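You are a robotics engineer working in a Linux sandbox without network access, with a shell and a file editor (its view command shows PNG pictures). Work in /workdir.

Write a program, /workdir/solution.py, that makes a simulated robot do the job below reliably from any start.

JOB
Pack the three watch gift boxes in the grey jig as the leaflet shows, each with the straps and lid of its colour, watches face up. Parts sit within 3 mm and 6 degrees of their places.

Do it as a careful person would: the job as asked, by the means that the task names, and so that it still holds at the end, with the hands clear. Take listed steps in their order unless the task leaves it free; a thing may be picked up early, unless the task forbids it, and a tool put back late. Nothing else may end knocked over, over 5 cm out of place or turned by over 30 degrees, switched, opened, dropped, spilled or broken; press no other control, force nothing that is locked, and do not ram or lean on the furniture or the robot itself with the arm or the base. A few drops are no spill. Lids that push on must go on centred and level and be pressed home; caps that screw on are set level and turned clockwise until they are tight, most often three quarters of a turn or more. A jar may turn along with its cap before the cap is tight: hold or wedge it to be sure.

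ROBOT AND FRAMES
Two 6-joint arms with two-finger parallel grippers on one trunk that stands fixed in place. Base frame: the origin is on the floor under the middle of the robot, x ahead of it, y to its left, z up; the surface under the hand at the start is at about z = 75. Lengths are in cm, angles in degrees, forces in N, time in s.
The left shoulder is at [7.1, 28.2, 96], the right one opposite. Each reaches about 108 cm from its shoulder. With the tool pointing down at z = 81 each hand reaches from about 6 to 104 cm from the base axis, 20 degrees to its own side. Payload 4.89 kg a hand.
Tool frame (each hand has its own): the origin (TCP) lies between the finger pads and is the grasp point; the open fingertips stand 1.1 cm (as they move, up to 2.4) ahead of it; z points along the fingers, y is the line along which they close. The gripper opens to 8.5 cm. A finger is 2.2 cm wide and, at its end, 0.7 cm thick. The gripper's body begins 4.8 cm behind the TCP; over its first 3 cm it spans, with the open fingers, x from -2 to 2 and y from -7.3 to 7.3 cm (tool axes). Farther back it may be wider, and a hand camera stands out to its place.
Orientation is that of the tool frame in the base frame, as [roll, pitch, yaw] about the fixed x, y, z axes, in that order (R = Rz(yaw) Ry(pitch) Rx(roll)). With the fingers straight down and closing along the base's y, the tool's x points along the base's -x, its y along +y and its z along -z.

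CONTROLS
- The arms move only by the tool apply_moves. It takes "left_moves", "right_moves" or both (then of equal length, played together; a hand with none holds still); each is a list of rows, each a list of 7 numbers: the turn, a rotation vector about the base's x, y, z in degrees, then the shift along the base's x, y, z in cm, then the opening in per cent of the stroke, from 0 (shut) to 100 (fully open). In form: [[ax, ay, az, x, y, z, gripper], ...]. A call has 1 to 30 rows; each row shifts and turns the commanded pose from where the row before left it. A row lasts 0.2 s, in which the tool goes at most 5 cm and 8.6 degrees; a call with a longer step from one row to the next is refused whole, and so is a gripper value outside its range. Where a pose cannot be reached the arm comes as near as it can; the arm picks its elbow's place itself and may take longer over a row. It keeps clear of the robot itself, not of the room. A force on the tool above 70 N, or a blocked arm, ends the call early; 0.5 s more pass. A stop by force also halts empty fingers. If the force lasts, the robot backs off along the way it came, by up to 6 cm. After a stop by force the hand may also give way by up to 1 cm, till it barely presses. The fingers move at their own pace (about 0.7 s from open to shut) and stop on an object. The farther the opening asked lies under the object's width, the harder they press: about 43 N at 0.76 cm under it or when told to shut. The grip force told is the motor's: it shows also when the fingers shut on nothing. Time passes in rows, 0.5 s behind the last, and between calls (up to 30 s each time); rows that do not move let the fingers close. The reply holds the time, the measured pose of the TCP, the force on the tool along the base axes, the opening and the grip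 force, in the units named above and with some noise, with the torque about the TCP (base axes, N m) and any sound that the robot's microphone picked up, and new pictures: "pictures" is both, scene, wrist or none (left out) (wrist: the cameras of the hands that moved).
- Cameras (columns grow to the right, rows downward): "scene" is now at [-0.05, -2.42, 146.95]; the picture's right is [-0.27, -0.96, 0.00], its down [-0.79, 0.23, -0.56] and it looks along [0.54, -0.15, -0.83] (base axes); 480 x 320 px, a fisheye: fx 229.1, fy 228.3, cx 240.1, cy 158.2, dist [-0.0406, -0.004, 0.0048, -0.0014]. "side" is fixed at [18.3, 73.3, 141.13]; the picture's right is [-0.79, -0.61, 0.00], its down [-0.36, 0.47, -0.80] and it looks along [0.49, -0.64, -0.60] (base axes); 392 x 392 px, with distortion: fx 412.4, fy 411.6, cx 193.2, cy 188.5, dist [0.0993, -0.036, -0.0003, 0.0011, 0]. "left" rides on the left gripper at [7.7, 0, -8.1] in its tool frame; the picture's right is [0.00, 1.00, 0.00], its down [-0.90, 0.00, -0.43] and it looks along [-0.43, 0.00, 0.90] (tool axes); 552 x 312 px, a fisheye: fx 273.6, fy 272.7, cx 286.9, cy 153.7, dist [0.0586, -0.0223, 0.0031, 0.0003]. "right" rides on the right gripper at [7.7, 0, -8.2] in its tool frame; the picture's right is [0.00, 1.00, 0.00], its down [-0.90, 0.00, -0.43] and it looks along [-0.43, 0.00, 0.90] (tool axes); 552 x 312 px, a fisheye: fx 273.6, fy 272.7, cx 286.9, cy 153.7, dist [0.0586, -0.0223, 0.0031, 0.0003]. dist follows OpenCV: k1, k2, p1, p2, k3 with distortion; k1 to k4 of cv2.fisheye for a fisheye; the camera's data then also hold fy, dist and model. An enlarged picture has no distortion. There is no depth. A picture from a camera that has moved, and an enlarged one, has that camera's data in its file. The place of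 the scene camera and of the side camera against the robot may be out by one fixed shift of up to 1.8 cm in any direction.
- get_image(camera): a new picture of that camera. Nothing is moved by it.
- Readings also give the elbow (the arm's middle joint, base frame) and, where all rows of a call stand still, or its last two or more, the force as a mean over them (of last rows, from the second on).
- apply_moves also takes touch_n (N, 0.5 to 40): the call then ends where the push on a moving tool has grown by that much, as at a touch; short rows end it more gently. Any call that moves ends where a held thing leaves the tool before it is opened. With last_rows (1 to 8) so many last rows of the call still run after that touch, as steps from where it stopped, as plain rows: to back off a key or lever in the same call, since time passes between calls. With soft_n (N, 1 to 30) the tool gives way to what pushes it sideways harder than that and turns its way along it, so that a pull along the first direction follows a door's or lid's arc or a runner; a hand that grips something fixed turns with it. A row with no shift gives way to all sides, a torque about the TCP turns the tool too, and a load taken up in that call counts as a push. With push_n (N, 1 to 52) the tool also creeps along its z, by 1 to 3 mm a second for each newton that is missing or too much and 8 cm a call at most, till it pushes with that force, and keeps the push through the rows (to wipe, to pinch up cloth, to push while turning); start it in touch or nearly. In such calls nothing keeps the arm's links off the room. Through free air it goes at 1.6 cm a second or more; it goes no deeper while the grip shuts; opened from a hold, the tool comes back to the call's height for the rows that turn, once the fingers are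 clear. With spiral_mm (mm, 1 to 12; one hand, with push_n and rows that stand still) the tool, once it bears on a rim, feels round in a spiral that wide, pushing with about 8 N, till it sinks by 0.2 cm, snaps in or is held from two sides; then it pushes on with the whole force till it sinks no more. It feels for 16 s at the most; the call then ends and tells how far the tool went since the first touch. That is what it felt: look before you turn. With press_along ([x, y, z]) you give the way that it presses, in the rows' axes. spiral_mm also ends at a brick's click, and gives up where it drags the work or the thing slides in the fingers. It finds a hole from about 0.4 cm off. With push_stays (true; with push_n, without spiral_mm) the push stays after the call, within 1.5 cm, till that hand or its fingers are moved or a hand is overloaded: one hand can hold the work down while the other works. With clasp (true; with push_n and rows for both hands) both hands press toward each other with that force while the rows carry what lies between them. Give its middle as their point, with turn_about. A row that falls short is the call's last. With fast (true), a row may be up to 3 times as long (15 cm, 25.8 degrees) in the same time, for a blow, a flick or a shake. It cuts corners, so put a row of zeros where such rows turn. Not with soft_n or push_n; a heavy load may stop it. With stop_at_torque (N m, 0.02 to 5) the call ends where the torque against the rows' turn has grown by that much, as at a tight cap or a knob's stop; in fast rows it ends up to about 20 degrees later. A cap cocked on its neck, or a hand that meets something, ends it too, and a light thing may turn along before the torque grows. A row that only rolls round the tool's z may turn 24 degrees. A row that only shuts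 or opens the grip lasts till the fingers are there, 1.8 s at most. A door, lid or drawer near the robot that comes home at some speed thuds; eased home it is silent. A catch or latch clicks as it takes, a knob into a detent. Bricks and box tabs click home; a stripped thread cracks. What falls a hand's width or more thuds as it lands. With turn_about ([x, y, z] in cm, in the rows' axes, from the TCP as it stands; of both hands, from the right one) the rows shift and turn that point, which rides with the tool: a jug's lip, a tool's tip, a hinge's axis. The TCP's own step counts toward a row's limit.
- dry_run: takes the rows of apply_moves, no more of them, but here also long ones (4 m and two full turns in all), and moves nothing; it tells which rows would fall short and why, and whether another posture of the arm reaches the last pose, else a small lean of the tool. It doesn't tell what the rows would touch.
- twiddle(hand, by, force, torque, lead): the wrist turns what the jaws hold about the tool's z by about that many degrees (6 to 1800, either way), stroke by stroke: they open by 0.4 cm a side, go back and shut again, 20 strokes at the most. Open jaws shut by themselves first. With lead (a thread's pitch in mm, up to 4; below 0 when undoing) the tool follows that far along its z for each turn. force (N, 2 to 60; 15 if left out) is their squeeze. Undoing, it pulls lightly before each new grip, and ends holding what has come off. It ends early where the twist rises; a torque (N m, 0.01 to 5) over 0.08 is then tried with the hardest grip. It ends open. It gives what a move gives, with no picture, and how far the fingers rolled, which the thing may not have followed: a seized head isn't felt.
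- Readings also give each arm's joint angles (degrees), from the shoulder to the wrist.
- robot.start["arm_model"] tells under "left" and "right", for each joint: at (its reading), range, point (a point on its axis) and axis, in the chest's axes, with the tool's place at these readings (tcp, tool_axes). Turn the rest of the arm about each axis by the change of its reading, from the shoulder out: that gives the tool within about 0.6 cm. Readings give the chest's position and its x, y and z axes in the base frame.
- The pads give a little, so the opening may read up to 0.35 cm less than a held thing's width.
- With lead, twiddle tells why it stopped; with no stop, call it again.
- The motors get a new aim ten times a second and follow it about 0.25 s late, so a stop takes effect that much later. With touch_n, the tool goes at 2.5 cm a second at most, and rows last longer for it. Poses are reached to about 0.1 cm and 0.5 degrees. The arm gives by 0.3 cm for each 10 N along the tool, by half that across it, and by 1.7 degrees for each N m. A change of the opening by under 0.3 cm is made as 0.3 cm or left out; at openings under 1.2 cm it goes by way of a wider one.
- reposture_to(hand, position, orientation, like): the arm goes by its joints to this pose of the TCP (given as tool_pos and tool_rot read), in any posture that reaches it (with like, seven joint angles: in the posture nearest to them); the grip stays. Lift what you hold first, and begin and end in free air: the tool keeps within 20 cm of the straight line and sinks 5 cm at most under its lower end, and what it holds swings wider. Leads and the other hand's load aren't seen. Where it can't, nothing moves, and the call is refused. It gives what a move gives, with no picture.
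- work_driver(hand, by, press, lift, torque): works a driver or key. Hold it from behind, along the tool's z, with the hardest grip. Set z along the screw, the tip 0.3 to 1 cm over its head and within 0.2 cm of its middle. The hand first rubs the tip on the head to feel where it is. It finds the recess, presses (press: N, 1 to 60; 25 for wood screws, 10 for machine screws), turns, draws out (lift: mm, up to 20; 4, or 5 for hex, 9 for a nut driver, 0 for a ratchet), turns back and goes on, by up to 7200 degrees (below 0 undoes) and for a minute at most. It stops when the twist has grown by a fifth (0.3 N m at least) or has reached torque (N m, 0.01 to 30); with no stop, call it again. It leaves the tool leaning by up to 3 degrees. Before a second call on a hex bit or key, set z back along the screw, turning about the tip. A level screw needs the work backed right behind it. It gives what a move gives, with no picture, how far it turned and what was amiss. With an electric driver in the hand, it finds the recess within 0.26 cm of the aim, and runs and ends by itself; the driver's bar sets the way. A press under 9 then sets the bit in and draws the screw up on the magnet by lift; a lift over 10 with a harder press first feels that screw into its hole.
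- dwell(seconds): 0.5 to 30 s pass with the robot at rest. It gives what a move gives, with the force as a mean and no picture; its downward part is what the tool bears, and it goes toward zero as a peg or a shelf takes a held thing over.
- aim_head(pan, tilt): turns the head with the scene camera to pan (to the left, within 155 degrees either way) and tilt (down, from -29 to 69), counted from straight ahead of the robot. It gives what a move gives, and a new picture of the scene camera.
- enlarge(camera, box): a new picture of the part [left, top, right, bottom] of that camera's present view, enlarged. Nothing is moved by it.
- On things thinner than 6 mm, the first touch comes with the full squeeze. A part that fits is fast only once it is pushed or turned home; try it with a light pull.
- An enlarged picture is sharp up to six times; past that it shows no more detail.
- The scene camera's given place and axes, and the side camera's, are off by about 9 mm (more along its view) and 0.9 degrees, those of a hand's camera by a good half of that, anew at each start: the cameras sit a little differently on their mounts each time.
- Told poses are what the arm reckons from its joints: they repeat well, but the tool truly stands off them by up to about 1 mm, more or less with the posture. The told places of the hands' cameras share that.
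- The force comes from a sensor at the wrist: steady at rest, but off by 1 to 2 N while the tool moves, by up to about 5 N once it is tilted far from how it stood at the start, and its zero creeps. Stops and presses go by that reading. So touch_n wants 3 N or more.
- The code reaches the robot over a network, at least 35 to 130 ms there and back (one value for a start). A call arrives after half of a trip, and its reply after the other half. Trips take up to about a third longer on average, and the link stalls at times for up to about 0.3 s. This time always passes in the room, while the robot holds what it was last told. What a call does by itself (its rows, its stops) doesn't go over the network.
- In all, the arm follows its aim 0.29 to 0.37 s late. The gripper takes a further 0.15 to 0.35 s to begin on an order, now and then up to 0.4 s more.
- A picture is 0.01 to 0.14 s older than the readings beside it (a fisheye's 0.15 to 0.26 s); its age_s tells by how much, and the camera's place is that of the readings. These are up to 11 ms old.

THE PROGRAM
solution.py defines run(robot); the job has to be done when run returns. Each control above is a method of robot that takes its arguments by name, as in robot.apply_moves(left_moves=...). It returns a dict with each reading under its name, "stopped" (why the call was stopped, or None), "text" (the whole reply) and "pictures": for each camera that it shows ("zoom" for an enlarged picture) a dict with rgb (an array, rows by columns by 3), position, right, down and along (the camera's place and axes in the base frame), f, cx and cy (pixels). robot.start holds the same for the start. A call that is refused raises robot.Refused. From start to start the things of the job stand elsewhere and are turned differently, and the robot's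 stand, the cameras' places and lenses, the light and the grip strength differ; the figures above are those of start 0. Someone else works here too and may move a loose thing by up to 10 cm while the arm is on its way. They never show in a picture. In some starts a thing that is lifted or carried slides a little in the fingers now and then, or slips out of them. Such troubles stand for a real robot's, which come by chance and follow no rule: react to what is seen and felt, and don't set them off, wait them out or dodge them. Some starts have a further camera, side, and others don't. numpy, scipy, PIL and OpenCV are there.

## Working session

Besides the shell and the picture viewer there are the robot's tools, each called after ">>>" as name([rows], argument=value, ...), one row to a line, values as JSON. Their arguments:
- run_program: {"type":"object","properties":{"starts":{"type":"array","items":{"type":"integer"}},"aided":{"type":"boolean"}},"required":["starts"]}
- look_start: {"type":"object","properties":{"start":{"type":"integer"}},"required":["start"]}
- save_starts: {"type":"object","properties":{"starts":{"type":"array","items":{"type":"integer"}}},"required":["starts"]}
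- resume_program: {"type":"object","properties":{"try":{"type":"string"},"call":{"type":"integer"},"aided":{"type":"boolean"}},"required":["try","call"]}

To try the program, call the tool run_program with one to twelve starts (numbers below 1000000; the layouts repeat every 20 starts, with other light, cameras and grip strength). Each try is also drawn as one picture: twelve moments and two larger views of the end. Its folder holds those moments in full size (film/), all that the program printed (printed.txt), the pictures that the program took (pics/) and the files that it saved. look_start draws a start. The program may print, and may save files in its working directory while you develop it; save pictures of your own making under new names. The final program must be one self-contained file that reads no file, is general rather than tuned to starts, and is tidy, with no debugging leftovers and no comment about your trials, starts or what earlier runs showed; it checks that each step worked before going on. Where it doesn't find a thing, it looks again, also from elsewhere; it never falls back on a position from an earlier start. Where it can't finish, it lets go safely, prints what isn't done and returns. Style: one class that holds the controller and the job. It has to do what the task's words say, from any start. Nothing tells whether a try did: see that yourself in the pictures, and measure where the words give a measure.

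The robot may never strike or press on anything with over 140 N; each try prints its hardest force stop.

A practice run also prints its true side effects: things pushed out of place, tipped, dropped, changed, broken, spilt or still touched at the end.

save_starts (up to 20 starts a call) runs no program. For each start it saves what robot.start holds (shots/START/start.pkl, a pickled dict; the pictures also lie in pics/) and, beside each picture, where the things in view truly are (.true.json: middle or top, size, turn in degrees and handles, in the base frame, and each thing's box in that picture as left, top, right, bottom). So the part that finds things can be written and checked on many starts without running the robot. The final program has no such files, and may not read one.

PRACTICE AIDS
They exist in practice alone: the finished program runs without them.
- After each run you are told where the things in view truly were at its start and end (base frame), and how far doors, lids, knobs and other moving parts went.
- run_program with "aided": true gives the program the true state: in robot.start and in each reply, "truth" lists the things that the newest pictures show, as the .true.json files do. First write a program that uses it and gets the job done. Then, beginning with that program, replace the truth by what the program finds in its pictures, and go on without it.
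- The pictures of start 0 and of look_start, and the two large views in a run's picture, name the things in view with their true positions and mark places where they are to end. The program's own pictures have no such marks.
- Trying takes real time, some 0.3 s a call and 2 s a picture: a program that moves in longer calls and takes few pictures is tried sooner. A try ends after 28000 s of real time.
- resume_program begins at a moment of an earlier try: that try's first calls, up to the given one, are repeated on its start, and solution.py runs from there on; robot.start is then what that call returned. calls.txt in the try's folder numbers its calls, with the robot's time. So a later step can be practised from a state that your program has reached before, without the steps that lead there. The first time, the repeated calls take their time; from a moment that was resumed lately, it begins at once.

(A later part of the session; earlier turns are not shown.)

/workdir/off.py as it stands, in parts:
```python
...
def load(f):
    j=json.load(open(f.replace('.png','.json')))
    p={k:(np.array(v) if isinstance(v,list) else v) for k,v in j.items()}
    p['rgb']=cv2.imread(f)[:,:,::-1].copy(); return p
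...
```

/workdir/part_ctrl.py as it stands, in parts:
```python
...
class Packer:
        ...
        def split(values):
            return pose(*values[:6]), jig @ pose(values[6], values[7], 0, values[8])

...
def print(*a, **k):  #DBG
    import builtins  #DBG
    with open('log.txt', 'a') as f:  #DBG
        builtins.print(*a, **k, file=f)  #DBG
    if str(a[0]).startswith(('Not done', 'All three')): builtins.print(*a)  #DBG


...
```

>>> run_program(starts=[348,349,350,351,352,353])

```text
start 348: the program ran to its end; ended at 887 s after 495 calls; force stops 0; side effects: none; picture: runs/032_start348/film.png
truly, at the start (base frame, cm): black box bottom middle [76.6, 38.2, 75.9], turned -104.0 degrees; black strap pack middle [58.7, -48.5, 75.5], turned 177.0 degrees; brown box inlay middle [77.7, -30.7, 76.0], turned 8.0 degrees; finished smartwatch middle [49.5, 11.2, 75.6], turned 99.0 degrees; round white charger middle [56.3, -24.4, 75.5], turned -76.0 degrees; black box lid middle [59.8, 36.7, 76.2], turned 96.0 degrees; pink box bottom middle [47.4, 28.5, 75.9], turned 1.0 degrees; pink strap pack middle [63.5, -31.9, 75.5], turned -78.0 degrees; brown box inlay middle [68.8, -43.0, 76.0], turned -93.0 degrees; finished smartwatch middle [78.8, -13.1, 75.6], turned 100.0 degrees; round white charger middle [59.4, 12.7, 75.5], turned 71.0 degrees; pink box lid middle [74.8, 11.8, 76.2], turned -114.0 degrees; blue box bottom middle [49.7, -6.0, 75.9], turned 27.0 degrees; blue strap pack middle [48.9, -39.5, 75.5], turned -90.0 degrees; brown box inlay middle [77.9, -54.6, 76.0], turned 147.0 degrees; finished smartwatch middle [78.5, -19.5, 75.6], turned 19.0 degrees
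truly, at the end (base frame, cm): black box bottom middle [67.4, -0.4, 76.5], turned -90.0 degrees; black strap pack middle [67.4, -0.5, 76.3], turned -88.0 degrees; brown box inlay middle [67.6, -10.1, 77.8], turned -90.0 degrees; finished smartwatch middle [69.9, -19.5, 78.9], turned -90.0 degrees; round white charger middle [64.5, -19.5, 78.9], turned -77.0 degrees; black box lid middle [67.4, -0.4, 78.7], turned 91.0 degrees; pink box bottom middle [67.5, -10.1, 76.5], turned 90.0 degrees; pink strap pack middle [67.5, -10.0, 76.3], turned -90.0 degrees; brown box inlay middle [67.5, -19.5, 77.8], turned -90.0 degrees; finished smartwatch middle [69.9, -10.1, 78.9], turned -89.0 degrees; round white charger middle [64.6, -10.1, 78.9], turned 73.0 degrees; pink box lid middle [67.5, -10.1, 78.7], turned -90.0 degrees; blue box bottom middle [67.5, -19.5, 76.5], turned 90.0 degrees; blue strap pack middle [67.6, -19.5, 76.3], turned -89.0 degrees; brown box inlay middle [67.4, -0.4, 77.8], turned -90.0 degrees; finished smartwatch middle [69.8, -0.5, 78.9], turned -89.0 degrees
All three boxes are packed.

start 349: the program ran to its end; ended at 898 s after 568 calls; force stops 0; side effects: none; picture: runs/032_start349/film.png
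truly, at the start (base frame, cm): black box bottom middle [51.5, 43.3, 75.9], turned -59.0 degrees; black strap pack middle [52.6, -34.1, 75.5], turned 130.0 degrees; brown box inlay middle [75.0, -11.2, 76.0], turned 88.0 degrees; finished smartwatch middle [53.5, 21.0, 75.6], turned -9.0 degrees; round white charger middle [43.3, 14.4, 75.5], turned -103.0 degrees; black box lid middle [80.2, 44.4, 76.2], turned 29.0 degrees; pink box bottom middle [49.0, 61.8, 75.9], turned 142.0 degrees; pink strap pack middle [49.4, -5.1, 75.5], turned -9.0 degrees; brown box inlay middle [75.4, -21.1, 76.0], turned -83.0 degrees; finished smartwatch middle [49.1, 8.1, 75.6], turned -149.0 degrees; round white charger middle [56.5, 0.3, 75.5], turned 168.0 degrees; pink box lid middle [78.3, 26.5, 76.2], turned -2.0 degrees; blue box bottom middle [52.7, 31.5, 75.9], turned -101.0 degrees; blue strap pack middle [48.1, -22.7, 75.5], turned -113.0 degrees; brown box inlay middle [74.6, -31.9, 76.0], turned -43.0 degrees; finished smartwatch middle [59.7, -14.7, 75.6], turned 118.0 degrees
truly, at the end (base frame, cm): black box bottom middle [67.4, 19.6, 76.5], turned -90.0 degrees; black strap pack middle [67.5, 19.7, 76.3], turned -90.0 degrees; brown box inlay middle [67.5, 9.9, 77.8], turned -90.0 degrees; finished smartwatch middle [69.8, 0.5, 78.9], turned -90.0 degrees; round white charger middle [64.5, 9.9, 78.9], turned -102.0 degrees; black box lid middle [67.4, 19.6, 78.7], turned 90.0 degrees; pink box bottom middle [67.5, 9.9, 76.5], turned 90.0 degrees; pink strap pack middle [67.5, 9.9, 76.3], turned -90.0 degrees; brown box inlay middle [67.4, 19.6, 77.8], turned -90.0 degrees; finished smartwatch middle [69.8, 19.6, 78.9], turned -91.0 degrees; round white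 charger middle [64.4, 19.6, 78.9], turned 169.0 degrees; pink box lid middle [67.5, 9.9, 78.7], turned -90.0 degrees; blue box bottom middle [67.4, 0.6, 76.5], turned -90.0 degrees; blue strap pack middle [67.5, 0.6, 76.3], turned -88.0 degrees; brown box inlay middle [67.4, 0.6, 77.8], turned -90.0 degrees; finished smartwatch middle [69.9, 9.9, 78.9], turned -89.0 degrees
All three boxes are packed.

start 350: the program ran to its end; ended at 793 s after 462 calls; force stops 0; side effects: none; picture: runs/032_start350/film.png
truly, at the start (base frame, cm): black box bottom middle [36.3, 41.9, 75.9], turned 20.0 degrees; black strap pack middle [51.9, -48.3, 75.5], turned -52.0 degrees; brown box inlay middle [68.9, -17.4, 76.0], turned -78.0 degrees; finished smartwatch middle [44.8, 15.2, 75.6], turned 11.0 degrees; round white charger middle [36.7, 10.1, 75.5], turned -23.0 degrees; black box lid middle [62.9, 53.3, 76.2], turned 136.0 degrees; pink box bottom middle [43.8, 55.6, 75.9], turned -104.0 degrees; pink strap pack middle [39.7, -14.3, 75.5], turned 20.0 degrees; brown box inlay middle [54.5, -24.0, 76.0], turned 112.0 degrees; finished smartwatch middle [39.1, 0.0, 75.6], turned -152.0 degrees; round white charger middle [32.2, 0.1, 75.5], turned -116.0 degrees; pink box lid middle [55.8, 26.3, 76.2], turned 86.0 degrees; blue box bottom middle [38.4, 26.8, 75.9], turned 155.0 degrees; blue strap pack middle [39.3, -32.8, 75.5], turned 113.0 degrees; brown box inlay middle [71.1, -42.6, 76.0], turned 18.0 degrees; finished smartwatch middle [46.1, -3.6, 75.6], turned -75.0 degrees
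truly, at the end (base frame, cm): black box bottom middle [57.5, 14.5, 76.5], turned 90.0 degrees; black strap pack middle [57.4, 14.5, 76.3], turned -89.0 degrees; brown box inlay middle [57.4, -4.5, 77.8], turned -90.0 degrees; finished smartwatch middle [59.8, 5.0, 78.9], turned -90.0 degrees; round white charger middle [54.5, 14.5, 78.9], turned -22.0 degrees; black box lid middle [57.4, 14.5, 78.7], turned 91.0 degrees; pink box bottom middle [57.4, 5.0, 76.5], turned -90.0 degrees; pink strap pack middle [57.5, 5.0, 76.3], turned -90.0 degrees; brown box inlay middle [57.4, 4.9, 77.8], turned -90.0 degrees; finished smartwatch middle [59.9, -4.4, 78.9], turned -90.0 degrees; round white charger middle [54.4, 5.0, 78.9], turned -117.0 degrees; pink box lid middle [57.4, 5.0, 78.7], turned 90.0 degrees; blue box bottom middle [57.4, -4.5, 76.5], turned 90.0 degrees; blue strap pack middle [57.5, -4.5, 76.3], turned -90.0 degrees; brown box inlay middle [57.5, 14.5, 77.8], turned -89.0 degrees; finished smartwatch middle [59.9, 14.6, 78.9], turned -90.0 degrees
All three boxes are packed.

start 351: the program ran to its end; ended at 736 s after 450 calls; force stops 0; side effects: none; picture: runs/032_start351/film.png
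truly, at the start (base frame, cm): black box bottom middle [55.7, 31.3, 75.9], turned -81.0 degrees; black strap pack middle [60.0, -47.3, 75.5], turned 172.0 degrees; brown box inlay middle [81.5, -22.0, 76.0], turned -92.0 degrees; finished smartwatch middle [55.0, -0.5, 75.6], turned -128.0 degrees; round white charger middle [54.6, 9.0, 75.5], turned 108.0 degrees; black box lid middle [88.4, 35.9, 76.2], turned 38.0 degrees; pink box bottom middle [56.8, 48.3, 75.9], turned 172.0 degrees; pink strap pack middle [59.7, -23.3, 75.5], turned -107.0 degrees; brown box inlay middle [75.7, -31.0, 76.0], turned -103.0 degrees; finished smartwatch middle [85.3, 4.1, 75.6], turned -10.0 degrees; round white charger middle [54.0, 21.3, 75.5], turned -122.0 degrees; pink box lid middle [73.3, 50.4, 76.2], turned -62.0 degrees; blue box bottom middle [62.3, 18.6, 75.9], turned 164.0 degrees; blue strap pack middle [58.8, -31.7, 75.5], turned 96.0 degrees; brown box inlay middle [82.1, -44.4, 76.0], turned -42.0 degrees; finished smartwatch middle [57.9, -15.0, 75.6], turned -104.0 degrees
truly, at the end (base frame, cm): black box bottom middle [72.4, 9.6, 76.5], turned -90.0 degrees; black strap pack middle [72.5, 9.6, 76.3], turned -90.0 degrees; brown box inlay middle [72.5, 0.0, 77.8], turned -90.0 degrees; finished smartwatch middle [74.9, 0.1, 78.9], turned -90.0 degrees; round white charger middle [69.4, 9.6, 78.9], turned 108.0 degrees; black box lid middle [72.4, 9.6, 78.7], turned 90.0 degrees; pink box bottom middle [72.5, 0.0, 76.5], turned 90.0 degrees; pink strap pack middle [72.6, 0.1, 76.3], turned -90.0 degrees; brown box inlay middle [72.4, 9.6, 77.8], turned -90.0 degrees; finished smartwatch middle [74.9, -9.5, 78.9], turned -90.0 degrees; round white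 charger middle [69.5, -9.5, 78.9], turned -123.0 degrees; pink box lid middle [72.5, 0.0, 78.7], turned -90.0 degrees; blue box bottom middle [72.5, -9.5, 76.5], turned 90.0 degrees; blue strap pack middle [72.5, -9.5, 76.3], turned -88.0 degrees; brown box inlay middle [72.4, -9.5, 77.8], turned -90.0 degrees; finished smartwatch middle [74.8, 9.5, 78.9], turned -90.0 degrees
All three boxes are packed.

start 352: the program ran to its end; ended at 779 s after 485 calls; force stops 0; side effects: none; picture: runs/032_start352/film.png
truly, at the start (base frame, cm): black box bottom middle [51.7, 25.7, 75.9], turned -90.0 degrees; black strap pack middle [44.0, -48.4, 75.5], turned 120.0 degrees; brown box inlay middle [73.1, -2.6, 76.0], turned -175.0 degrees; finished smartwatch middle [48.0, 7.9, 75.6], turned -133.0 degrees; round white charger middle [40.6, 6.5, 75.5], turned -108.0 degrees; black box lid middle [60.8, 39.3, 76.2], turned -175.0 degrees; pink box bottom middle [46.8, 37.7, 75.9], turned 71.0 degrees; pink strap pack middle [46.3, -32.5, 75.5], turned 8.0 degrees; brown box inlay middle [71.5, -37.1, 76.0], turned -88.0 degrees; finished smartwatch middle [44.4, -3.8, 75.6], turned 18.0 degrees; round white charger middle [73.3, -14.9, 75.5], turned -51.0 degrees; pink box lid middle [68.3, 17.4, 76.2], turned -100.0 degrees; blue box bottom middle [47.3, 15.4, 75.9], turned -90.0 degrees; blue strap pack middle [57.6, -36.3, 75.5], turned 117.0 degrees; brown box inlay middle [60.1, -48.9, 76.0], turned -111.0 degrees; finished smartwatch middle [51.1, -19.1, 75.6], turned -17.0 degrees
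truly, at the end (base frame, cm): black box bottom middle [62.5, 4.5, 76.5], turned -90.0 degrees; black strap pack middle [62.5, 4.6, 76.3], turned -88.0 degrees; brown box inlay middle [62.4, -14.4, 77.8], turned -90.0 degrees; finished smartwatch middle [64.9, -14.4, 78.9], turned -90.0 degrees; round white charger middle [59.4, -14.4, 78.9], turned -106.0 degrees; black box lid middle [62.4, 4.5, 78.7], turned -90.0 degrees; pink box bottom middle [62.4, -5.0, 76.5], turned 90.0 degrees; pink strap pack middle [62.5, -5.0, 76.3], turned -90.0 degrees; brown box inlay middle [62.4, -5.0, 77.8], turned -90.0 degrees; finished smartwatch middle [64.8, -5.0, 78.9], turned -89.0 degrees; round white charger middle [59.4, 4.6, 78.9], turned -54.0 degrees; pink box lid middle [62.3, -5.0, 78.7], turned -90.0 degrees; blue box bottom middle [62.4, -14.4, 76.5], turned -90.0 degrees; blue strap pack middle [62.4, -14.4, 76.3], turned -90.0 degrees; brown box inlay middle [62.5, 4.5, 77.8], turned -90.0 degrees; finished smartwatch middle [64.9, 4.5, 78.9], turned -90.0 degrees
All three boxes are packed.

start 353: the program ran to its end; ended at 773 s after 456 calls; force stops 0; side effects: none; picture: runs/032_start353/film.png
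truly, at the start (base frame, cm): black box bottom middle [54.6, 30.4, 75.9], turned -83.0 degrees; black strap pack middle [51.1, -49.2, 75.5], turned -43.0 degrees; brown box inlay middle [72.5, -24.4, 76.0], turned -106.0 degrees; finished smartwatch middle [53.7, -7.5, 75.6], turned -4.0 degrees; round white charger middle [59.8, 38.6, 75.5], turned -120.0 degrees; black box lid middle [52.9, 49.1, 76.2], turned -132.0 degrees; pink box bottom middle [75.3, 47.2, 75.9], turned -113.0 degrees; pink strap pack middle [53.4, -19.1, 75.5], turned -61.0 degrees; brown box inlay middle [81.5, -37.2, 76.0], turned 146.0 degrees; finished smartwatch middle [53.5, 7.0, 75.6], turned 81.0 degrees; round white charger middle [45.7, -31.7, 75.5], turned 111.0 degrees; pink box lid middle [86.7, 23.3, 76.2], turned -99.0 degrees; blue box bottom middle [52.1, 17.0, 75.9], turned -35.0 degrees; blue strap pack middle [56.3, -31.5, 75.5], turned 162.0 degrees; brown box inlay middle [71.5, -44.9, 76.0], turned -7.0 degrees; finished smartwatch middle [79.0, 2.0, 75.6], turned -66.0 degrees
truly, at the end (base frame, cm): black box bottom middle [67.5, 9.4, 76.5], turned -90.0 degrees; black strap pack middle [67.6, 9.5, 76.3], turned -90.0 degrees; brown box inlay middle [67.6, 0.1, 77.8], turned -90.0 degrees; finished smartwatch middle [69.8, -9.6, 78.9], turned -89.0 degrees; round white charger middle [64.6, 0.1, 78.9], turned -122.0 degrees; black box lid middle [67.5, 9.4, 78.7], turned -90.0 degrees; pink box bottom middle [67.5, 0.0, 76.5], turned -90.0 degrees; pink strap pack middle [67.5, 0.1, 76.3], turned -90.0 degrees; brown box inlay middle [67.4, -9.6, 77.8], turned -90.0 degrees; finished smartwatch middle [70.0, 0.1, 78.9], turned -90.0 degrees; round white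 charger middle [64.5, -9.6, 78.9], turned 111.0 degrees; pink box lid middle [67.6, 0.1, 78.7], turned -90.0 degrees; blue box bottom middle [67.5, -9.6, 76.5], turned -90.0 degrees; blue strap pack middle [67.5, -9.6, 76.3], turned -90.0 degrees; brown box inlay middle [67.5, 9.4, 77.8], turned -90.0 degrees; finished smartwatch middle [70.0, 9.4, 78.9], turned -90.0 degrees
All three boxes are packed.
```

```bash
cd /workdir && md5sum solution.py good032/solution.py; ls runs/032_start348 runs/032_start348/film; ls runs/032_start348/pics | wc -l; ls runs/032_start348/pics | tail -5; head -c 600 runs/032_start348/calls.txt; echo; tail -n 4 runs/032_start348/calls.txt | cut -c1-250; grep -c -i "left the tool" runs/032_*/calls.txt
```

```text
49bac28b69524179580db12bf7d6ab9f  solution.py
49bac28b69524179580db12bf7d6ab9f  good032/solution.py
runs/032_start348:
calls.txt
film
film.png
pics
printed.txt
solution.py

runs/032_start348/film:
00_0s.png
01_24s.png
02_66s.png
03_98s.png
04_128s.png
05_216s.png
06_272s.png
07_384s.png
08_478s.png
09_588s.png
10_806s.png
11_887s.png
386
535_zoom.png
539_zoom.json
539_zoom.png
543_zoom.json
543_zoom.png
1 1.7 s apply_moves
2 3.3 s apply_moves
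3 6.5 s apply_moves
4 10.1 s apply_moves
5 10.2 s enlarge
6 13.0 s apply_moves
7 13.2 s enlarge
8 16.0 s apply_moves
9 16.1 s enlarge
10 19.1 s apply_moves
11 19.2 s enlarge
12 21.7 s apply_moves
13 21.8 s enlarge
14 24.4 s apply_moves
15 24.5 s enlarge
16 28.3 s apply_moves
17 31.1 s apply_moves
18 31.3 s enlarge
19 34.2 s apply_moves
20 34.4 s enlarge
21 37.0 s apply_moves
22 37.1 s enlarge
23 40.1 s apply_moves
24 40.2 s enlarge
25 42.9 s apply_moves
26 43.0 s enlarge
27 45.8 s apply_moves
28 45.9 s enlarge
29 50.1 s apply_moves
30 50.3 s enlarge
31 5
492 879.5 s apply_moves
493 881.1 s apply_moves
494 881.2 s enlarge
495 887.2 s apply_moves
runs/032_start348/calls.txt:0
runs/032_start349/calls.txt:0
runs/032_start350/calls.txt:0
runs/032_start351/calls.txt:0
runs/032_start352/calls.txt:0
runs/032_start353/calls.txt:0
```

View /workdir/runs/032_start348/film.png

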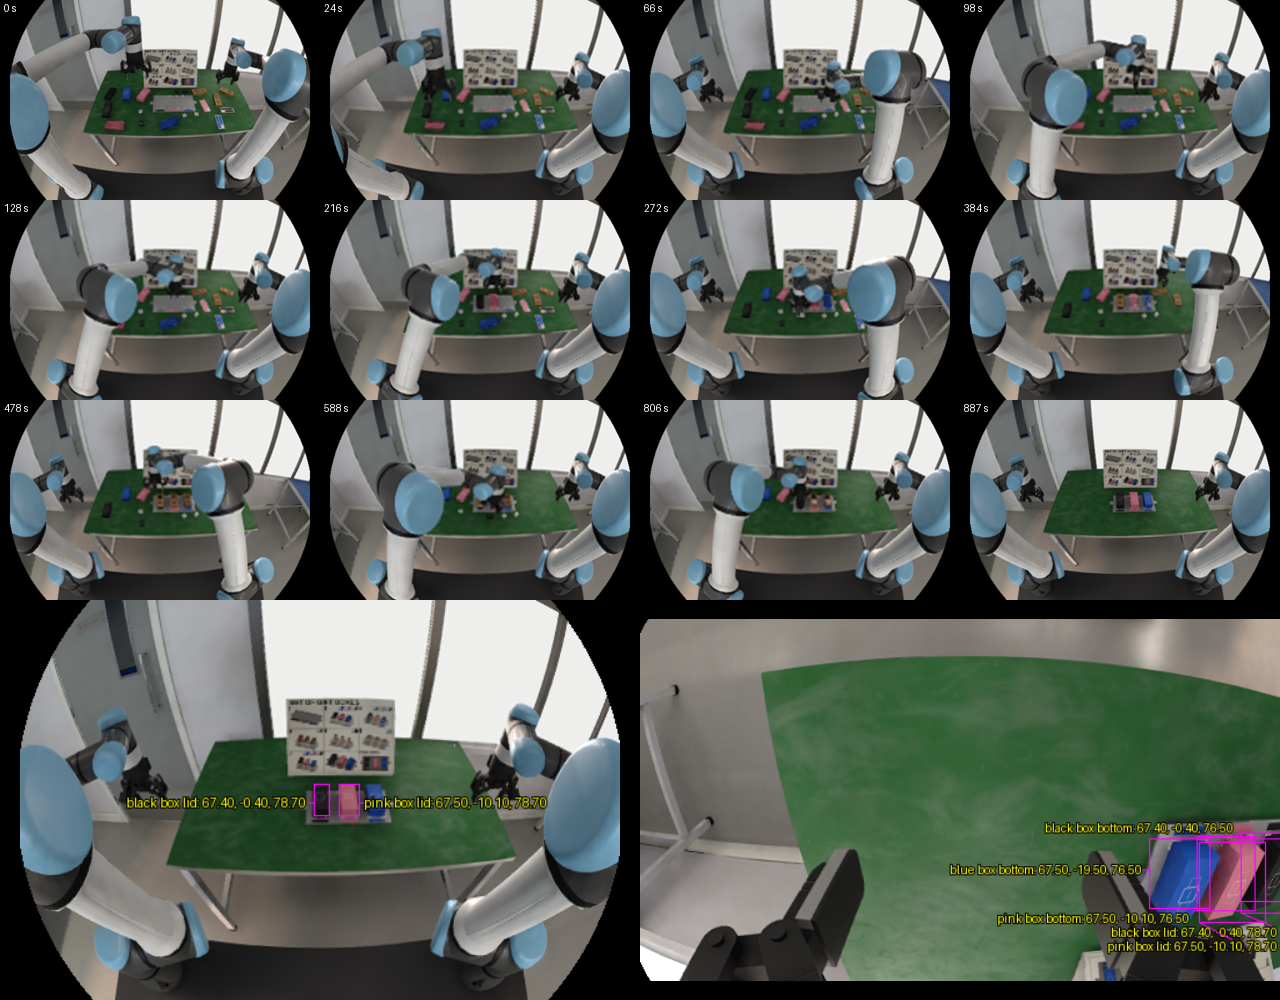

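>>> run_program(starts=[354,355,356,357,358,359])

```text
start 354: the program ran to its end; ended at 761 s after 476 calls; force stops 0; side effects: none; picture: runs/033_start354/film.png
truly, at the start (base frame, cm): black box bottom middle [52.7, 36.3, 75.9], turned -101.0 degrees; black strap pack middle [71.8, -43.1, 75.5], turned -168.0 degrees; brown box inlay middle [73.4, -16.5, 76.0], turned -112.0 degrees; finished smartwatch middle [54.0, 14.3, 75.6], turned -88.0 degrees; round white charger middle [78.0, 19.4, 75.5], turned -51.0 degrees; black box lid middle [87.2, 52.3, 76.2], turned -41.0 degrees; pink box bottom middle [55.4, 49.6, 75.9], turned 22.0 degrees; pink strap pack middle [50.1, -14.0, 75.5], turned 122.0 degrees; brown box inlay middle [68.6, -28.1, 76.0], turned -89.0 degrees; finished smartwatch middle [53.8, 6.1, 75.6], turned 54.0 degrees; round white charger middle [46.9, 2.3, 75.5], turned 48.0 degrees; pink box lid middle [73.1, 28.2, 76.2], turned -85.0 degrees; blue box bottom middle [52.5, 24.5, 75.9], turned -36.0 degrees; blue strap pack middle [55.3, -29.9, 75.5], turned -15.0 degrees; brown box inlay middle [58.5, -42.4, 76.0], turned -120.0 degrees; finished smartwatch middle [53.9, -3.6, 75.6], turned -129.0 degrees
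truly, at the end (base frame, cm): black box bottom middle [67.5, 14.5, 76.5], turned -90.0 degrees; black strap pack middle [67.4, 14.6, 76.3], turned -90.0 degrees; brown box inlay middle [67.5, -4.4, 77.8], turned -90.0 degrees; finished smartwatch middle [69.9, -4.5, 78.9], turned -89.0 degrees; round white charger middle [64.5, 14.5, 78.9], turned -51.0 degrees; black box lid middle [67.5, 14.5, 78.7], turned -90.0 degrees; pink box bottom middle [67.5, 5.0, 76.5], turned 90.0 degrees; pink strap pack middle [67.5, 5.0, 76.3], turned -90.0 degrees; brown box inlay middle [67.5, 14.5, 77.8], turned -90.0 degrees; finished smartwatch middle [69.9, 14.5, 78.9], turned -90.0 degrees; round white charger middle [64.4, 5.0, 78.9], turned 49.0 degrees; pink box lid middle [67.4, 5.1, 78.7], turned -90.0 degrees; blue box bottom middle [67.5, -4.5, 76.5], turned -90.0 degrees; blue strap pack middle [67.4, -4.5, 76.3], turned -90.0 degrees; brown box inlay middle [67.4, 5.1, 77.8], turned -90.0 degrees; finished smartwatch middle [69.8, 5.1, 78.9], turned -90.0 degrees
All three boxes are packed.

start 355: the program ran to its end; ended at 927 s after 518 calls; force stops 0; side effects: none; picture: runs/033_start355/film.png
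truly, at the start (base frame, cm): black box bottom middle [54.8, 24.0, 75.9], turned 172.0 degrees; black strap pack middle [47.3, -58.6, 75.5], turned -118.0 degrees; brown box inlay middle [69.7, -32.1, 76.0], turned 92.0 degrees; finished smartwatch middle [50.2, -5.6, 75.6], turned -29.0 degrees; round white charger middle [48.0, -15.3, 75.5], turned -129.0 degrees; black box lid middle [80.2, 33.1, 76.2], turned -94.0 degrees; pink box bottom middle [55.9, 42.4, 75.9], turned 127.0 degrees; pink strap pack middle [45.8, -30.3, 75.5], turned 81.0 degrees; brown box inlay middle [63.6, -45.2, 76.0], turned -95.0 degrees; finished smartwatch middle [41.8, -8.2, 75.6], turned -132.0 degrees; round white charger middle [41.6, -15.0, 75.5], turned -10.0 degrees; pink box lid middle [66.7, 11.3, 76.2], turned 51.0 degrees; blue box bottom middle [44.8, 6.1, 75.9], turned -67.0 degrees; blue strap pack middle [51.1, -45.6, 75.5], turned -150.0 degrees; brown box inlay middle [76.9, -57.4, 76.0], turned -137.0 degrees; finished smartwatch middle [41.5, -39.2, 75.6], turned 81.0 degrees
truly, at the end (base frame, cm): black box bottom middle [62.4, -0.5, 76.5], turned 90.0 degrees; black strap pack middle [62.5, -0.5, 76.3], turned -90.0 degrees; brown box inlay middle [62.4, -10.0, 77.8], turned -90.0 degrees; finished smartwatch middle [64.9, -19.5, 78.9], turned -90.0 degrees; round white charger middle [59.4, -19.5, 78.9], turned -126.0 degrees; black box lid middle [62.4, -0.5, 78.7], turned -90.0 degrees; pink box bottom middle [62.5, -10.0, 76.5], turned 90.0 degrees; pink strap pack middle [62.4, -10.0, 76.3], turned -90.0 degrees; brown box inlay middle [62.4, -0.5, 77.8], turned -90.0 degrees; finished smartwatch middle [64.8, -0.5, 78.9], turned -91.0 degrees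; round white charger middle [59.5, -0.5, 78.9], turned -11.0 degrees; pink box lid middle [62.5, -10.1, 78.7], turned 90.0 degrees; blue box bottom middle [62.5, -19.5, 76.5], turned -90.0 degrees; blue strap pack middle [62.4, -19.5, 76.3], turned -90.0 degrees; brown box inlay middle [62.4, -19.5, 77.8], turned -90.0 degrees; finished smartwatch middle [64.9, -10.0, 78.9], turned -90.0 degrees
All three boxes are packed.

start 356: the program ran to its end; ended at 876 s after 514 calls; force stops 0; side effects: none; picture: runs/033_start356/film.png
truly, at the start (base frame, cm): black box bottom middle [60.9, 38.0, 75.9], turned -95.0 degrees; black strap pack middle [59.1, -42.5, 75.5], turned -166.0 degrees; brown box inlay middle [78.6, -18.8, 76.0], turned -89.0 degrees; finished smartwatch middle [78.7, -11.3, 75.6], turned -84.0 degrees; round white charger middle [50.7, 37.5, 75.5], turned 116.0 degrees; black box lid middle [72.3, 50.2, 76.2], turned -8.0 degrees; pink box bottom middle [54.6, 54.0, 75.9], turned 101.0 degrees; pink strap pack middle [58.8, -14.4, 75.5], turned 3.0 degrees; brown box inlay middle [71.0, -27.5, 76.0], turned -104.0 degrees; finished smartwatch middle [52.1, -4.8, 75.6], turned -33.0 degrees; round white charger middle [51.7, 2.5, 75.5], turned -59.0 degrees; pink box lid middle [71.6, 26.3, 76.2], turned 109.0 degrees; blue box bottom middle [55.0, 27.5, 75.9], turned -66.0 degrees; blue strap pack middle [56.6, -26.8, 75.5], turned -92.0 degrees; brown box inlay middle [75.5, -39.5, 76.0], turned 20.0 degrees; finished smartwatch middle [51.2, 13.5, 75.6], turned 162.0 degrees
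truly, at the end (base frame, cm): black box bottom middle [72.6, 14.5, 76.5], turned -90.0 degrees; black strap pack middle [72.5, 14.4, 76.3], turned -90.0 degrees; brown box inlay middle [72.6, 14.5, 77.8], turned -90.0 degrees; finished smartwatch middle [75.0, -4.6, 78.9], turned -90.0 degrees; round white charger middle [69.4, 5.1, 78.9], turned 116.0 degrees; black box lid middle [72.6, 14.5, 78.7], turned -90.0 degrees; pink box bottom middle [72.4, 5.0, 76.5], turned 90.0 degrees; pink strap pack middle [72.4, 5.0, 76.3], turned -92.0 degrees; brown box inlay middle [72.4, 5.0, 77.8], turned -90.0 degrees; finished smartwatch middle [75.0, 14.5, 78.9], turned -90.0 degrees; round white charger middle [69.5, 14.5, 78.9], turned -58.0 degrees; pink box lid middle [72.4, 5.0, 78.7], turned 90.0 degrees; blue box bottom middle [72.5, -4.5, 76.5], turned -90.0 degrees; blue strap pack middle [72.5, -4.4, 76.3], turned -90.0 degrees; brown box inlay middle [72.5, -4.5, 77.8], turned -90.0 degrees; finished smartwatch middle [74.8, 5.0, 78.9], turned -90.0 degrees
All three boxes are packed.

start 357: the program ran to its end; ended at 909 s after 509 calls; force stops 0; side effects: none; picture: runs/033_start357/film.png
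truly, at the start (base frame, cm): black box bottom middle [59.6, 36.3, 75.9], turned -90.0 degrees; black strap pack middle [55.2, -43.3, 75.5], turned 44.0 degrees; brown box inlay middle [73.4, -17.1, 76.0], turned 85.0 degrees; finished smartwatch middle [85.7, 10.7, 75.6], turned -161.0 degrees; round white charger middle [54.9, -7.1, 75.5], turned 148.0 degrees; black box lid middle [80.4, 55.2, 76.2], turned -55.0 degrees; pink box bottom middle [56.1, 44.8, 75.9], turned -91.0 degrees; pink strap pack middle [59.3, -17.4, 75.5], turned 79.0 degrees; brown box inlay middle [84.4, -14.8, 76.0], turned 5.0 degrees; finished smartwatch middle [82.5, 3.9, 75.6], turned 149.0 degrees; round white charger middle [49.9, -16.4, 75.5], turned -81.0 degrees; pink box lid middle [80.0, 23.6, 76.2], turned 52.0 degrees; blue box bottom middle [60.8, 54.8, 75.9], turned 109.0 degrees; blue strap pack middle [49.3, -29.1, 75.5], turned 2.0 degrees; brown box inlay middle [69.4, -37.4, 76.0], turned -163.0 degrees; finished smartwatch middle [52.4, 5.0, 75.6], turned -146.0 degrees
truly, at the end (base frame, cm): black box bottom middle [72.5, 14.5, 76.5], turned -90.0 degrees; black strap pack middle [72.4, 14.4, 76.3], turned -90.0 degrees; brown box inlay middle [72.5, 14.4, 77.8], turned -90.0 degrees; finished smartwatch middle [74.8, -4.5, 78.9], turned -91.0 degrees; round white charger middle [69.5, -4.6, 78.9], turned 146.0 degrees; black box lid middle [72.5, 14.5, 78.7], turned -90.0 degrees; pink box bottom middle [72.4, 5.0, 76.5], turned -90.0 degrees; pink strap pack middle [72.5, 5.1, 76.3], turned -90.0 degrees; brown box inlay middle [72.5, -4.6, 77.8], turned -90.0 degrees; finished smartwatch middle [74.8, 5.1, 78.9], turned -90.0 degrees; round white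 charger middle [69.5, 5.1, 78.9], turned -79.0 degrees; pink box lid middle [72.4, 5.1, 78.7], turned 90.0 degrees; blue box bottom middle [72.5, -4.5, 76.5], turned 90.0 degrees; blue strap pack middle [72.5, -4.6, 76.3], turned -91.0 degrees; brown box inlay middle [72.4, 5.1, 77.8], turned -90.0 degrees; finished smartwatch middle [74.9, 14.4, 78.9], turned -90.0 degrees
All three boxes are packed.

start 358: the program ran to its end; ended at 760 s after 468 calls; force stops 0; side effects: none; picture: runs/033_start358/film.png
truly, at the start (base frame, cm): black box bottom middle [48.1, 21.4, 75.9], turned 43.0 degrees; black strap pack middle [52.4, -56.1, 75.5], turned 96.0 degrees; brown box inlay middle [74.6, -36.9, 76.0], turned -98.0 degrees; finished smartwatch middle [53.9, -7.0, 75.6], turned -35.0 degrees; round white charger middle [52.7, 0.1, 75.5], turned 2.0 degrees; black box lid middle [81.4, 40.8, 76.2], turned -174.0 degrees; pink box bottom middle [51.4, 41.5, 75.9], turned 4.0 degrees; pink strap pack middle [78.1, -50.2, 75.5], turned 5.0 degrees; brown box inlay middle [65.5, -45.3, 76.0], turned -95.0 degrees; finished smartwatch middle [56.3, -27.1, 75.6], turned -146.0 degrees; round white charger middle [45.9, -17.8, 75.5], turned 6.0 degrees; pink box lid middle [71.1, 12.6, 76.2], turned -93.0 degrees; blue box bottom middle [48.9, 7.7, 75.9], turned -74.0 degrees; blue strap pack middle [51.6, -38.4, 75.5], turned -63.0 degrees; brown box inlay middle [65.7, -59.9, 76.0], turned -132.0 degrees; finished smartwatch middle [78.5, -14.1, 75.6], turned -163.0 degrees
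truly, at the end (base frame, cm): black box bottom middle [67.6, -0.5, 76.5], turned 90.0 degrees; black strap pack middle [67.6, -0.5, 76.3], turned -90.0 degrees; brown box inlay middle [67.5, -0.5, 77.8], turned -90.0 degrees; finished smartwatch middle [69.9, -10.1, 78.9], turned -90.0 degrees; round white charger middle [64.6, -0.5, 78.9], turned 2.0 degrees; black box lid middle [67.5, -0.5, 78.7], turned -90.0 degrees; pink box bottom middle [67.5, -10.1, 76.5], turned 90.0 degrees; pink strap pack middle [67.5, -10.0, 76.3], turned -89.0 degrees; brown box inlay middle [67.5, -19.5, 77.8], turned -90.0 degrees; finished smartwatch middle [69.9, -19.5, 78.9], turned -90.0 degrees; round white charger middle [64.5, -19.5, 78.9], turned 7.0 degrees; pink box lid middle [67.5, -10.1, 78.7], turned -90.0 degrees; blue box bottom middle [67.5, -19.5, 76.5], turned -90.0 degrees; blue strap pack middle [67.6, -19.5, 76.3], turned -90.0 degrees; brown box inlay middle [67.5, -10.1, 77.8], turned -90.0 degrees; finished smartwatch middle [70.0, -0.5, 78.9], turned -90.0 degrees
All three boxes are packed.

start 359: the program ran to its end; ended at 780 s after 447 calls; force stops 0; side effects: none; picture: runs/033_start359/film.png
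truly, at the start (base frame, cm): black box bottom middle [53.2, 36.7, 75.9], turned -78.0 degrees; black strap pack middle [52.7, -15.6, 75.5], turned -79.0 degrees; brown box inlay middle [75.6, -22.9, 76.0], turned -96.0 degrees; finished smartwatch middle [47.8, 4.6, 75.6], turned -171.0 degrees; round white charger middle [45.3, 15.1, 75.5], turned 47.0 degrees; black box lid middle [81.3, 32.5, 76.2], turned 154.0 degrees; pink box bottom middle [65.4, 46.8, 75.9], turned -82.0 degrees; pink strap pack middle [70.9, -52.1, 75.5], turned 102.0 degrees; brown box inlay middle [65.6, -31.5, 76.0], turned -73.0 degrees; finished smartwatch middle [53.3, 2.0, 75.6], turned 14.0 degrees; round white charger middle [79.9, 2.9, 75.5], turned 42.0 degrees; pink box lid middle [73.2, 19.4, 76.2], turned -108.0 degrees; blue box bottom middle [54.0, 16.0, 75.9], turned 171.0 degrees; blue strap pack middle [64.9, -44.1, 75.5], turned 93.0 degrees; brown box inlay middle [51.1, -44.7, 76.0], turned 162.0 degrees; finished smartwatch middle [50.0, -6.4, 75.6], turned -101.0 degrees
truly, at the end (base frame, cm): black box bottom middle [67.5, 9.5, 76.5], turned -90.0 degrees; black strap pack middle [67.4, 9.6, 76.3], turned -90.0 degrees; brown box inlay middle [67.4, -9.5, 77.8], turned -90.0 degrees; finished smartwatch middle [69.9, -0.1, 78.9], turned -91.0 degrees; round white charger middle [64.6, 0.0, 78.9], turned 47.0 degrees; black box lid middle [67.5, 9.6, 78.7], turned 90.0 degrees; pink box bottom middle [67.5, -0.1, 76.5], turned -90.0 degrees; pink strap pack middle [67.5, 0.0, 76.3], turned -90.0 degrees; brown box inlay middle [67.5, 9.6, 77.8], turned -90.0 degrees; finished smartwatch middle [69.9, 9.6, 78.9], turned -89.0 degrees; round white charger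 middle [64.5, 9.6, 78.9], turned 41.0 degrees; pink box lid middle [67.5, 0.0, 78.7], turned -90.0 degrees; blue box bottom middle [67.5, -9.5, 76.5], turned 90.0 degrees; blue strap pack middle [67.5, -9.5, 76.3], turned -89.0 degrees; brown box inlay middle [67.5, 0.0, 77.8], turned -90.0 degrees; finished smartwatch middle [69.8, -9.5, 78.9], turned -90.0 degrees
All three boxes are packed.
```

```bash
cd /workdir; cat > chk.py <<'E'
import glob,json,os,cv2,numpy as np
last=[];rows=[]
for d in sorted(glob.glob('runs/03[23]_*')):
    P=sorted(glob.glob(d+'/pics/*_zoom.png'),key=lambda f:int(os.path.basename(f).split('_')[0]))
    J=[json.load(open(p[:-4]+'.json')) for p in P]
    f=np.array([j.get('f',j.get('fx')) for j in J]); z=np.array([j['position'][2] for j in J])
    wide=(f<f[:12].max()*1.02)&(z>97)
    runs=[];i=24
    while i<len(P):
        if wide[i]:
            k=i
            while k<len(P) and wide[k]: k+=1
            runs.append((i,k-i)); i=k
        else: i+=1
    print(d[-3:],len(P),runs)
    im=cv2.resize(cv2.imread(P[-1]),(375,375),interpolation=cv2.INTER_AREA); cv2.putText(im,d[-3:],(6,24),0,.8,(0,0,255),2); last.append(im)
    for i,n in runs:
        if n>=3: rows.append((d[-3:],i,P[i-1],P[i]))
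cv2.imwrite('end_lids.png',np.vstack([np.hstack(last[i:i+4]) for i in (0,4,8)]))
T=[]
for s,i,a,b in rows:
    for p in (a,b):
        im=cv2.resize(cv2.imread(p),(260,260),interpolation=cv2.INTER_AREA); cv2.putText(im,'%s/%d'%(s,i),(4,18),0,.55,(0,0,255),2); T.append(im)
while len(T)%6: T.append(T[0]*0)
cv2.imwrite('searches.png',np.vstack([np.hstack(T[i:i+6]) for i in range(0,len(T),6)]))
E
python3 chk.py
```

```text
348 189 [(107, 3), (113, 3)]
349 230 [(143, 3), (183, 3)]
350 174 [(52, 3)]
351 171 [(45, 1)]
352 185 []
353 172 []
354 180 []
355 199 [(157, 3), (184, 3)]
356 195 [(86, 3), (105, 3)]
357 189 [(39, 1), (49, 3)]
358 178 [(82, 3)]
359 168 []
```

View /workdir/end_lids.png

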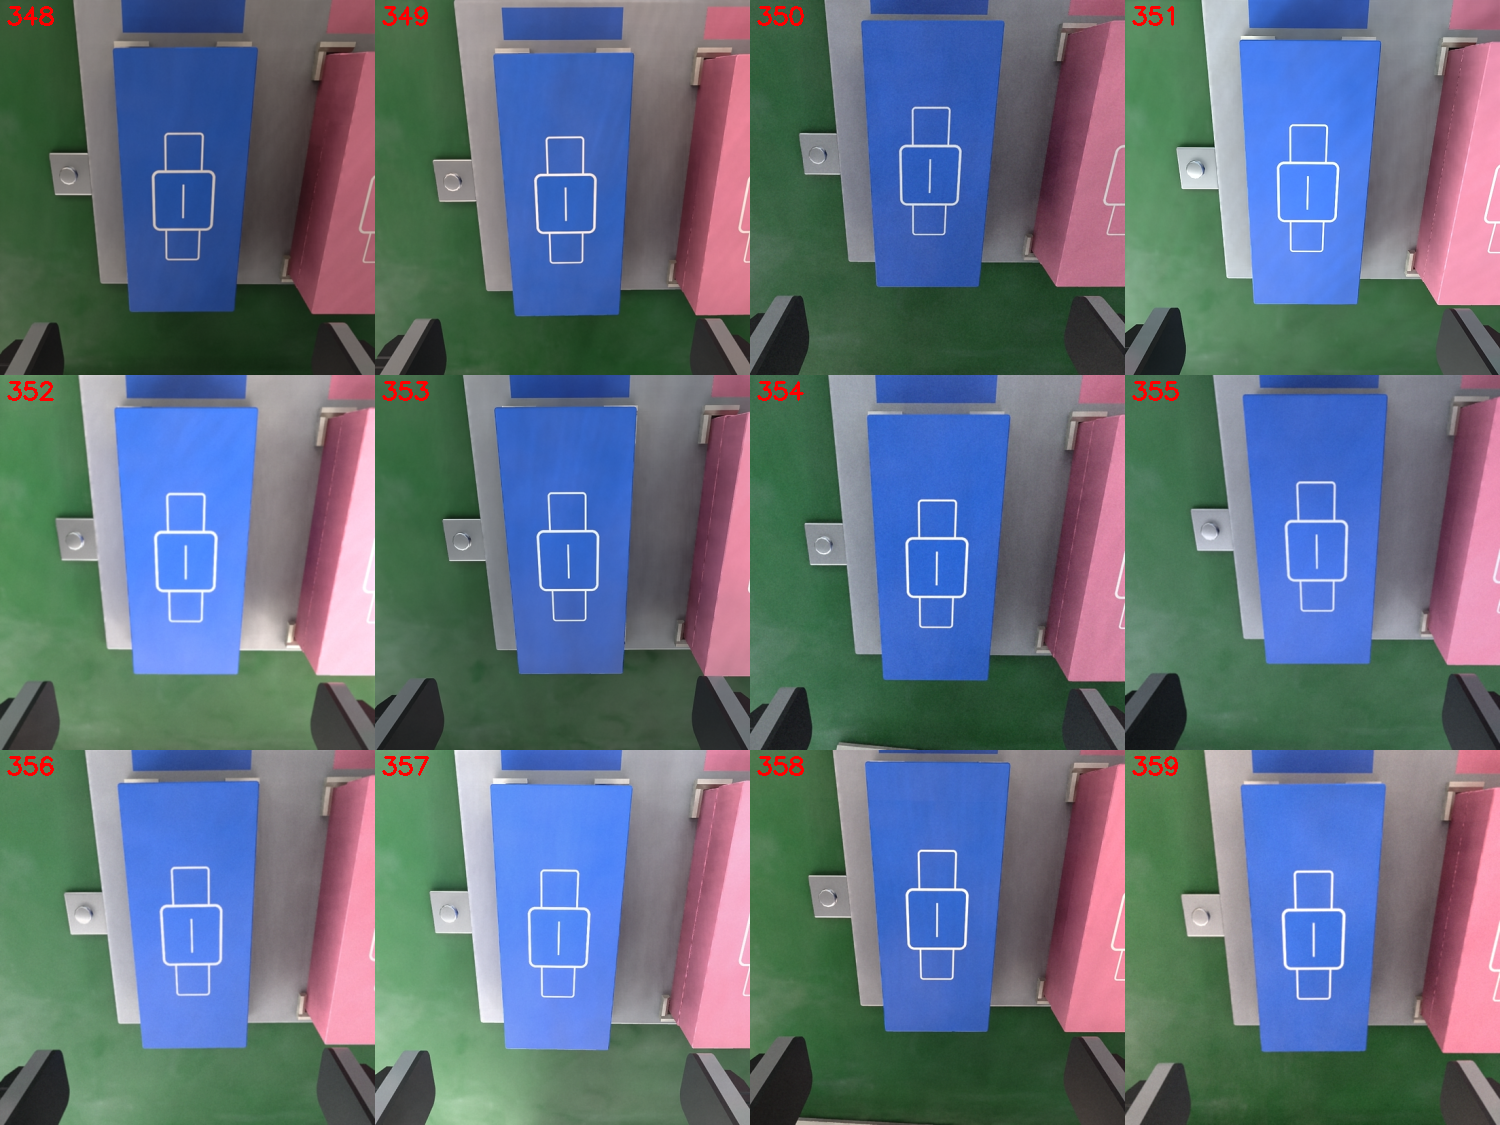

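View /workdir/searches.png

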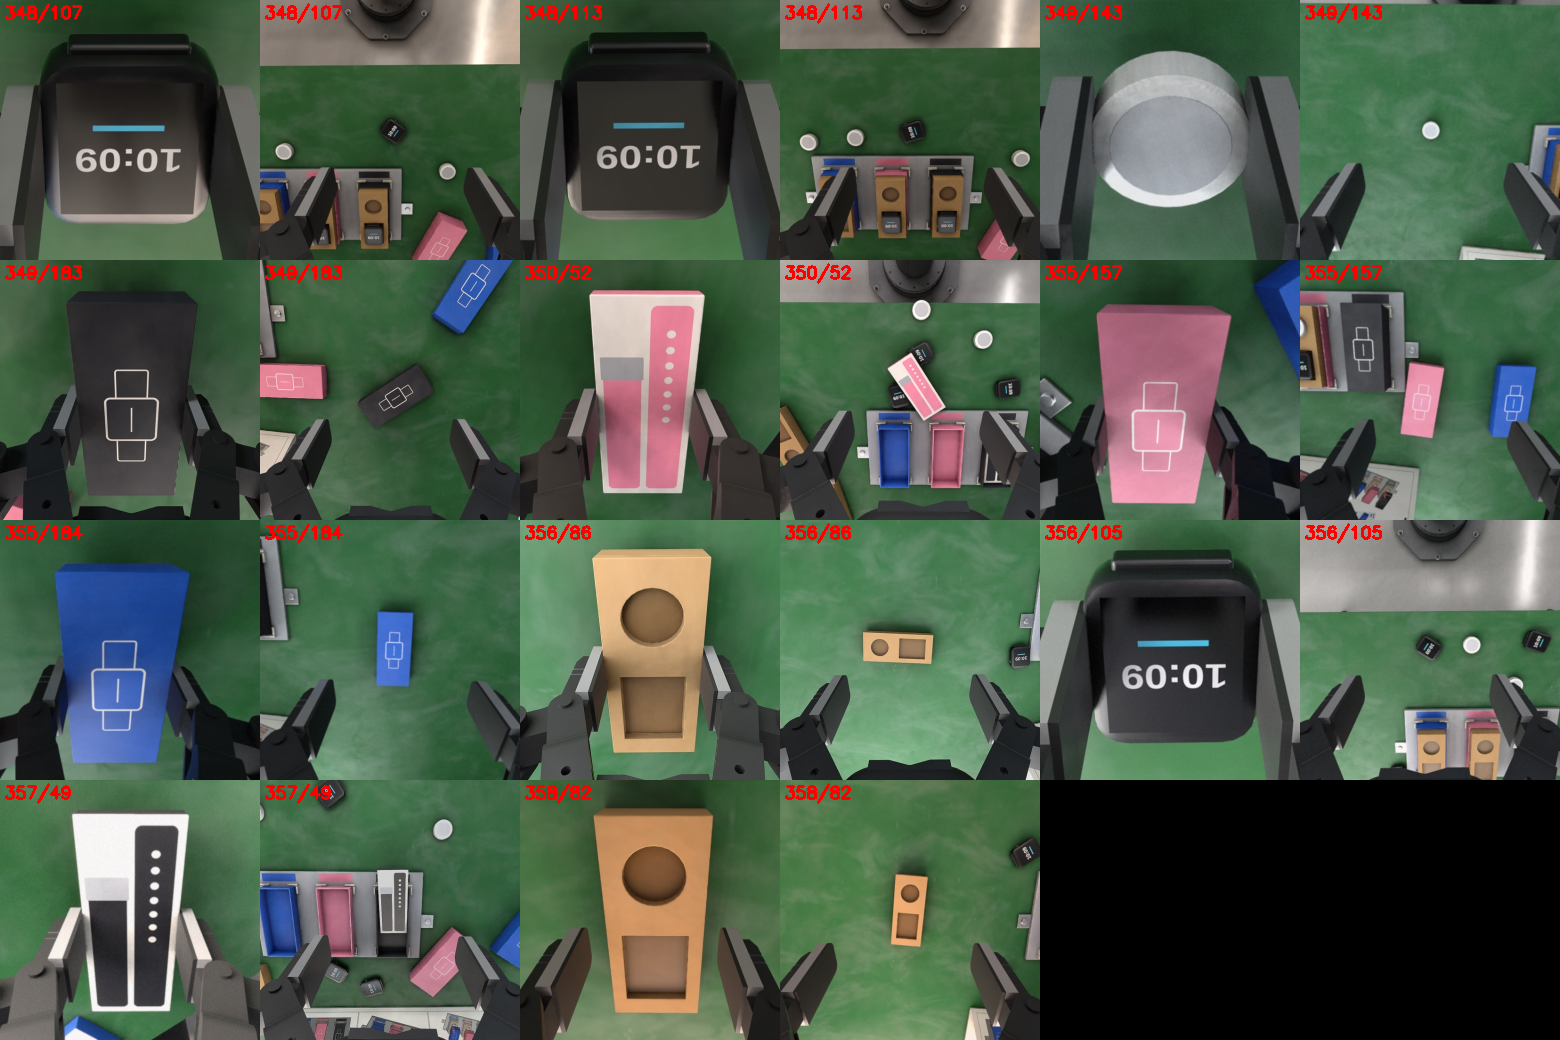

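```bash
cd /workdir && cat > chk2.py <<'E'
import glob,json,os,cv2,numpy as np
seat={348:(64.4,-.4),349:(64.4,.6),350:(54.4,-4.5),351:(69.5,0),352:(59.4,-5),353:(64.5,9.4),354:(64.5,-4.5),355:(59.4,-10),356:(69.5,-4.5),357:(69.5,14.4),358:(64.5,-10.1),359:(64.4,-9.5)}
T=[]
for d in sorted(glob.glob('runs/03[23]_*')):
    P=sorted(glob.glob(d+'/pics/*_zoom.png'),key=lambda f:int(os.path.basename(f).split('_')[0]))
    X=np.array([json.load(open(p[:-4]+'.json'))['position'] for p in P]); x,y=seat[int(d[-3:])]
    k=np.flatnonzero((np.abs(X-(x-7.7,y+3,94.5))<(1,.8,.8)).all(1)); print(d[-3:],k)
    im=cv2.resize(cv2.imread(P[k[-1]]),(375,375),interpolation=cv2.INTER_AREA); cv2.putText(im,d[-3:],(6,24),0,.8,(0,0,255),2); T.append(im)
cv2.imwrite('end_chargers.png',np.vstack([np.hstack(T[i:i+4]) for i in (0,4,8)]))
E
python3 chk2.py; md5sum solution.py runs/03[23]_*/solution.py | cut -c1-32 | sort | uniq -c; grep -n -i "trial[^s]\|start [0-9]\|run [0-9]\|debug\|dbg" solution.py; grep -c "^class " solution.py; grep -n "^import\|^from" solution.py
```

```text
348 [146 147]
349 [154 155 178 179 208 209]
350 [151 152]
351 [136 137]
352 [152 153]
353 [125 126]
354 [153 154]
355 [135 136]
356 [172 173]
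357 [141 142]
358 [143 144]
359 [145 146]
     13 49bac28b69524179580db12bf7d6ab9f
1
7:from collections import Counter
8:from itertools import permutations, product
9:from types import SimpleNamespace
11:import cv2
12:import numpy as np
13:from scipy.ndimage import distance_transform_edt, gaussian_filter1d, maximum_filter
14:from scipy.optimize import least_squares
15:from scipy.spatial.transform import Rotation
```

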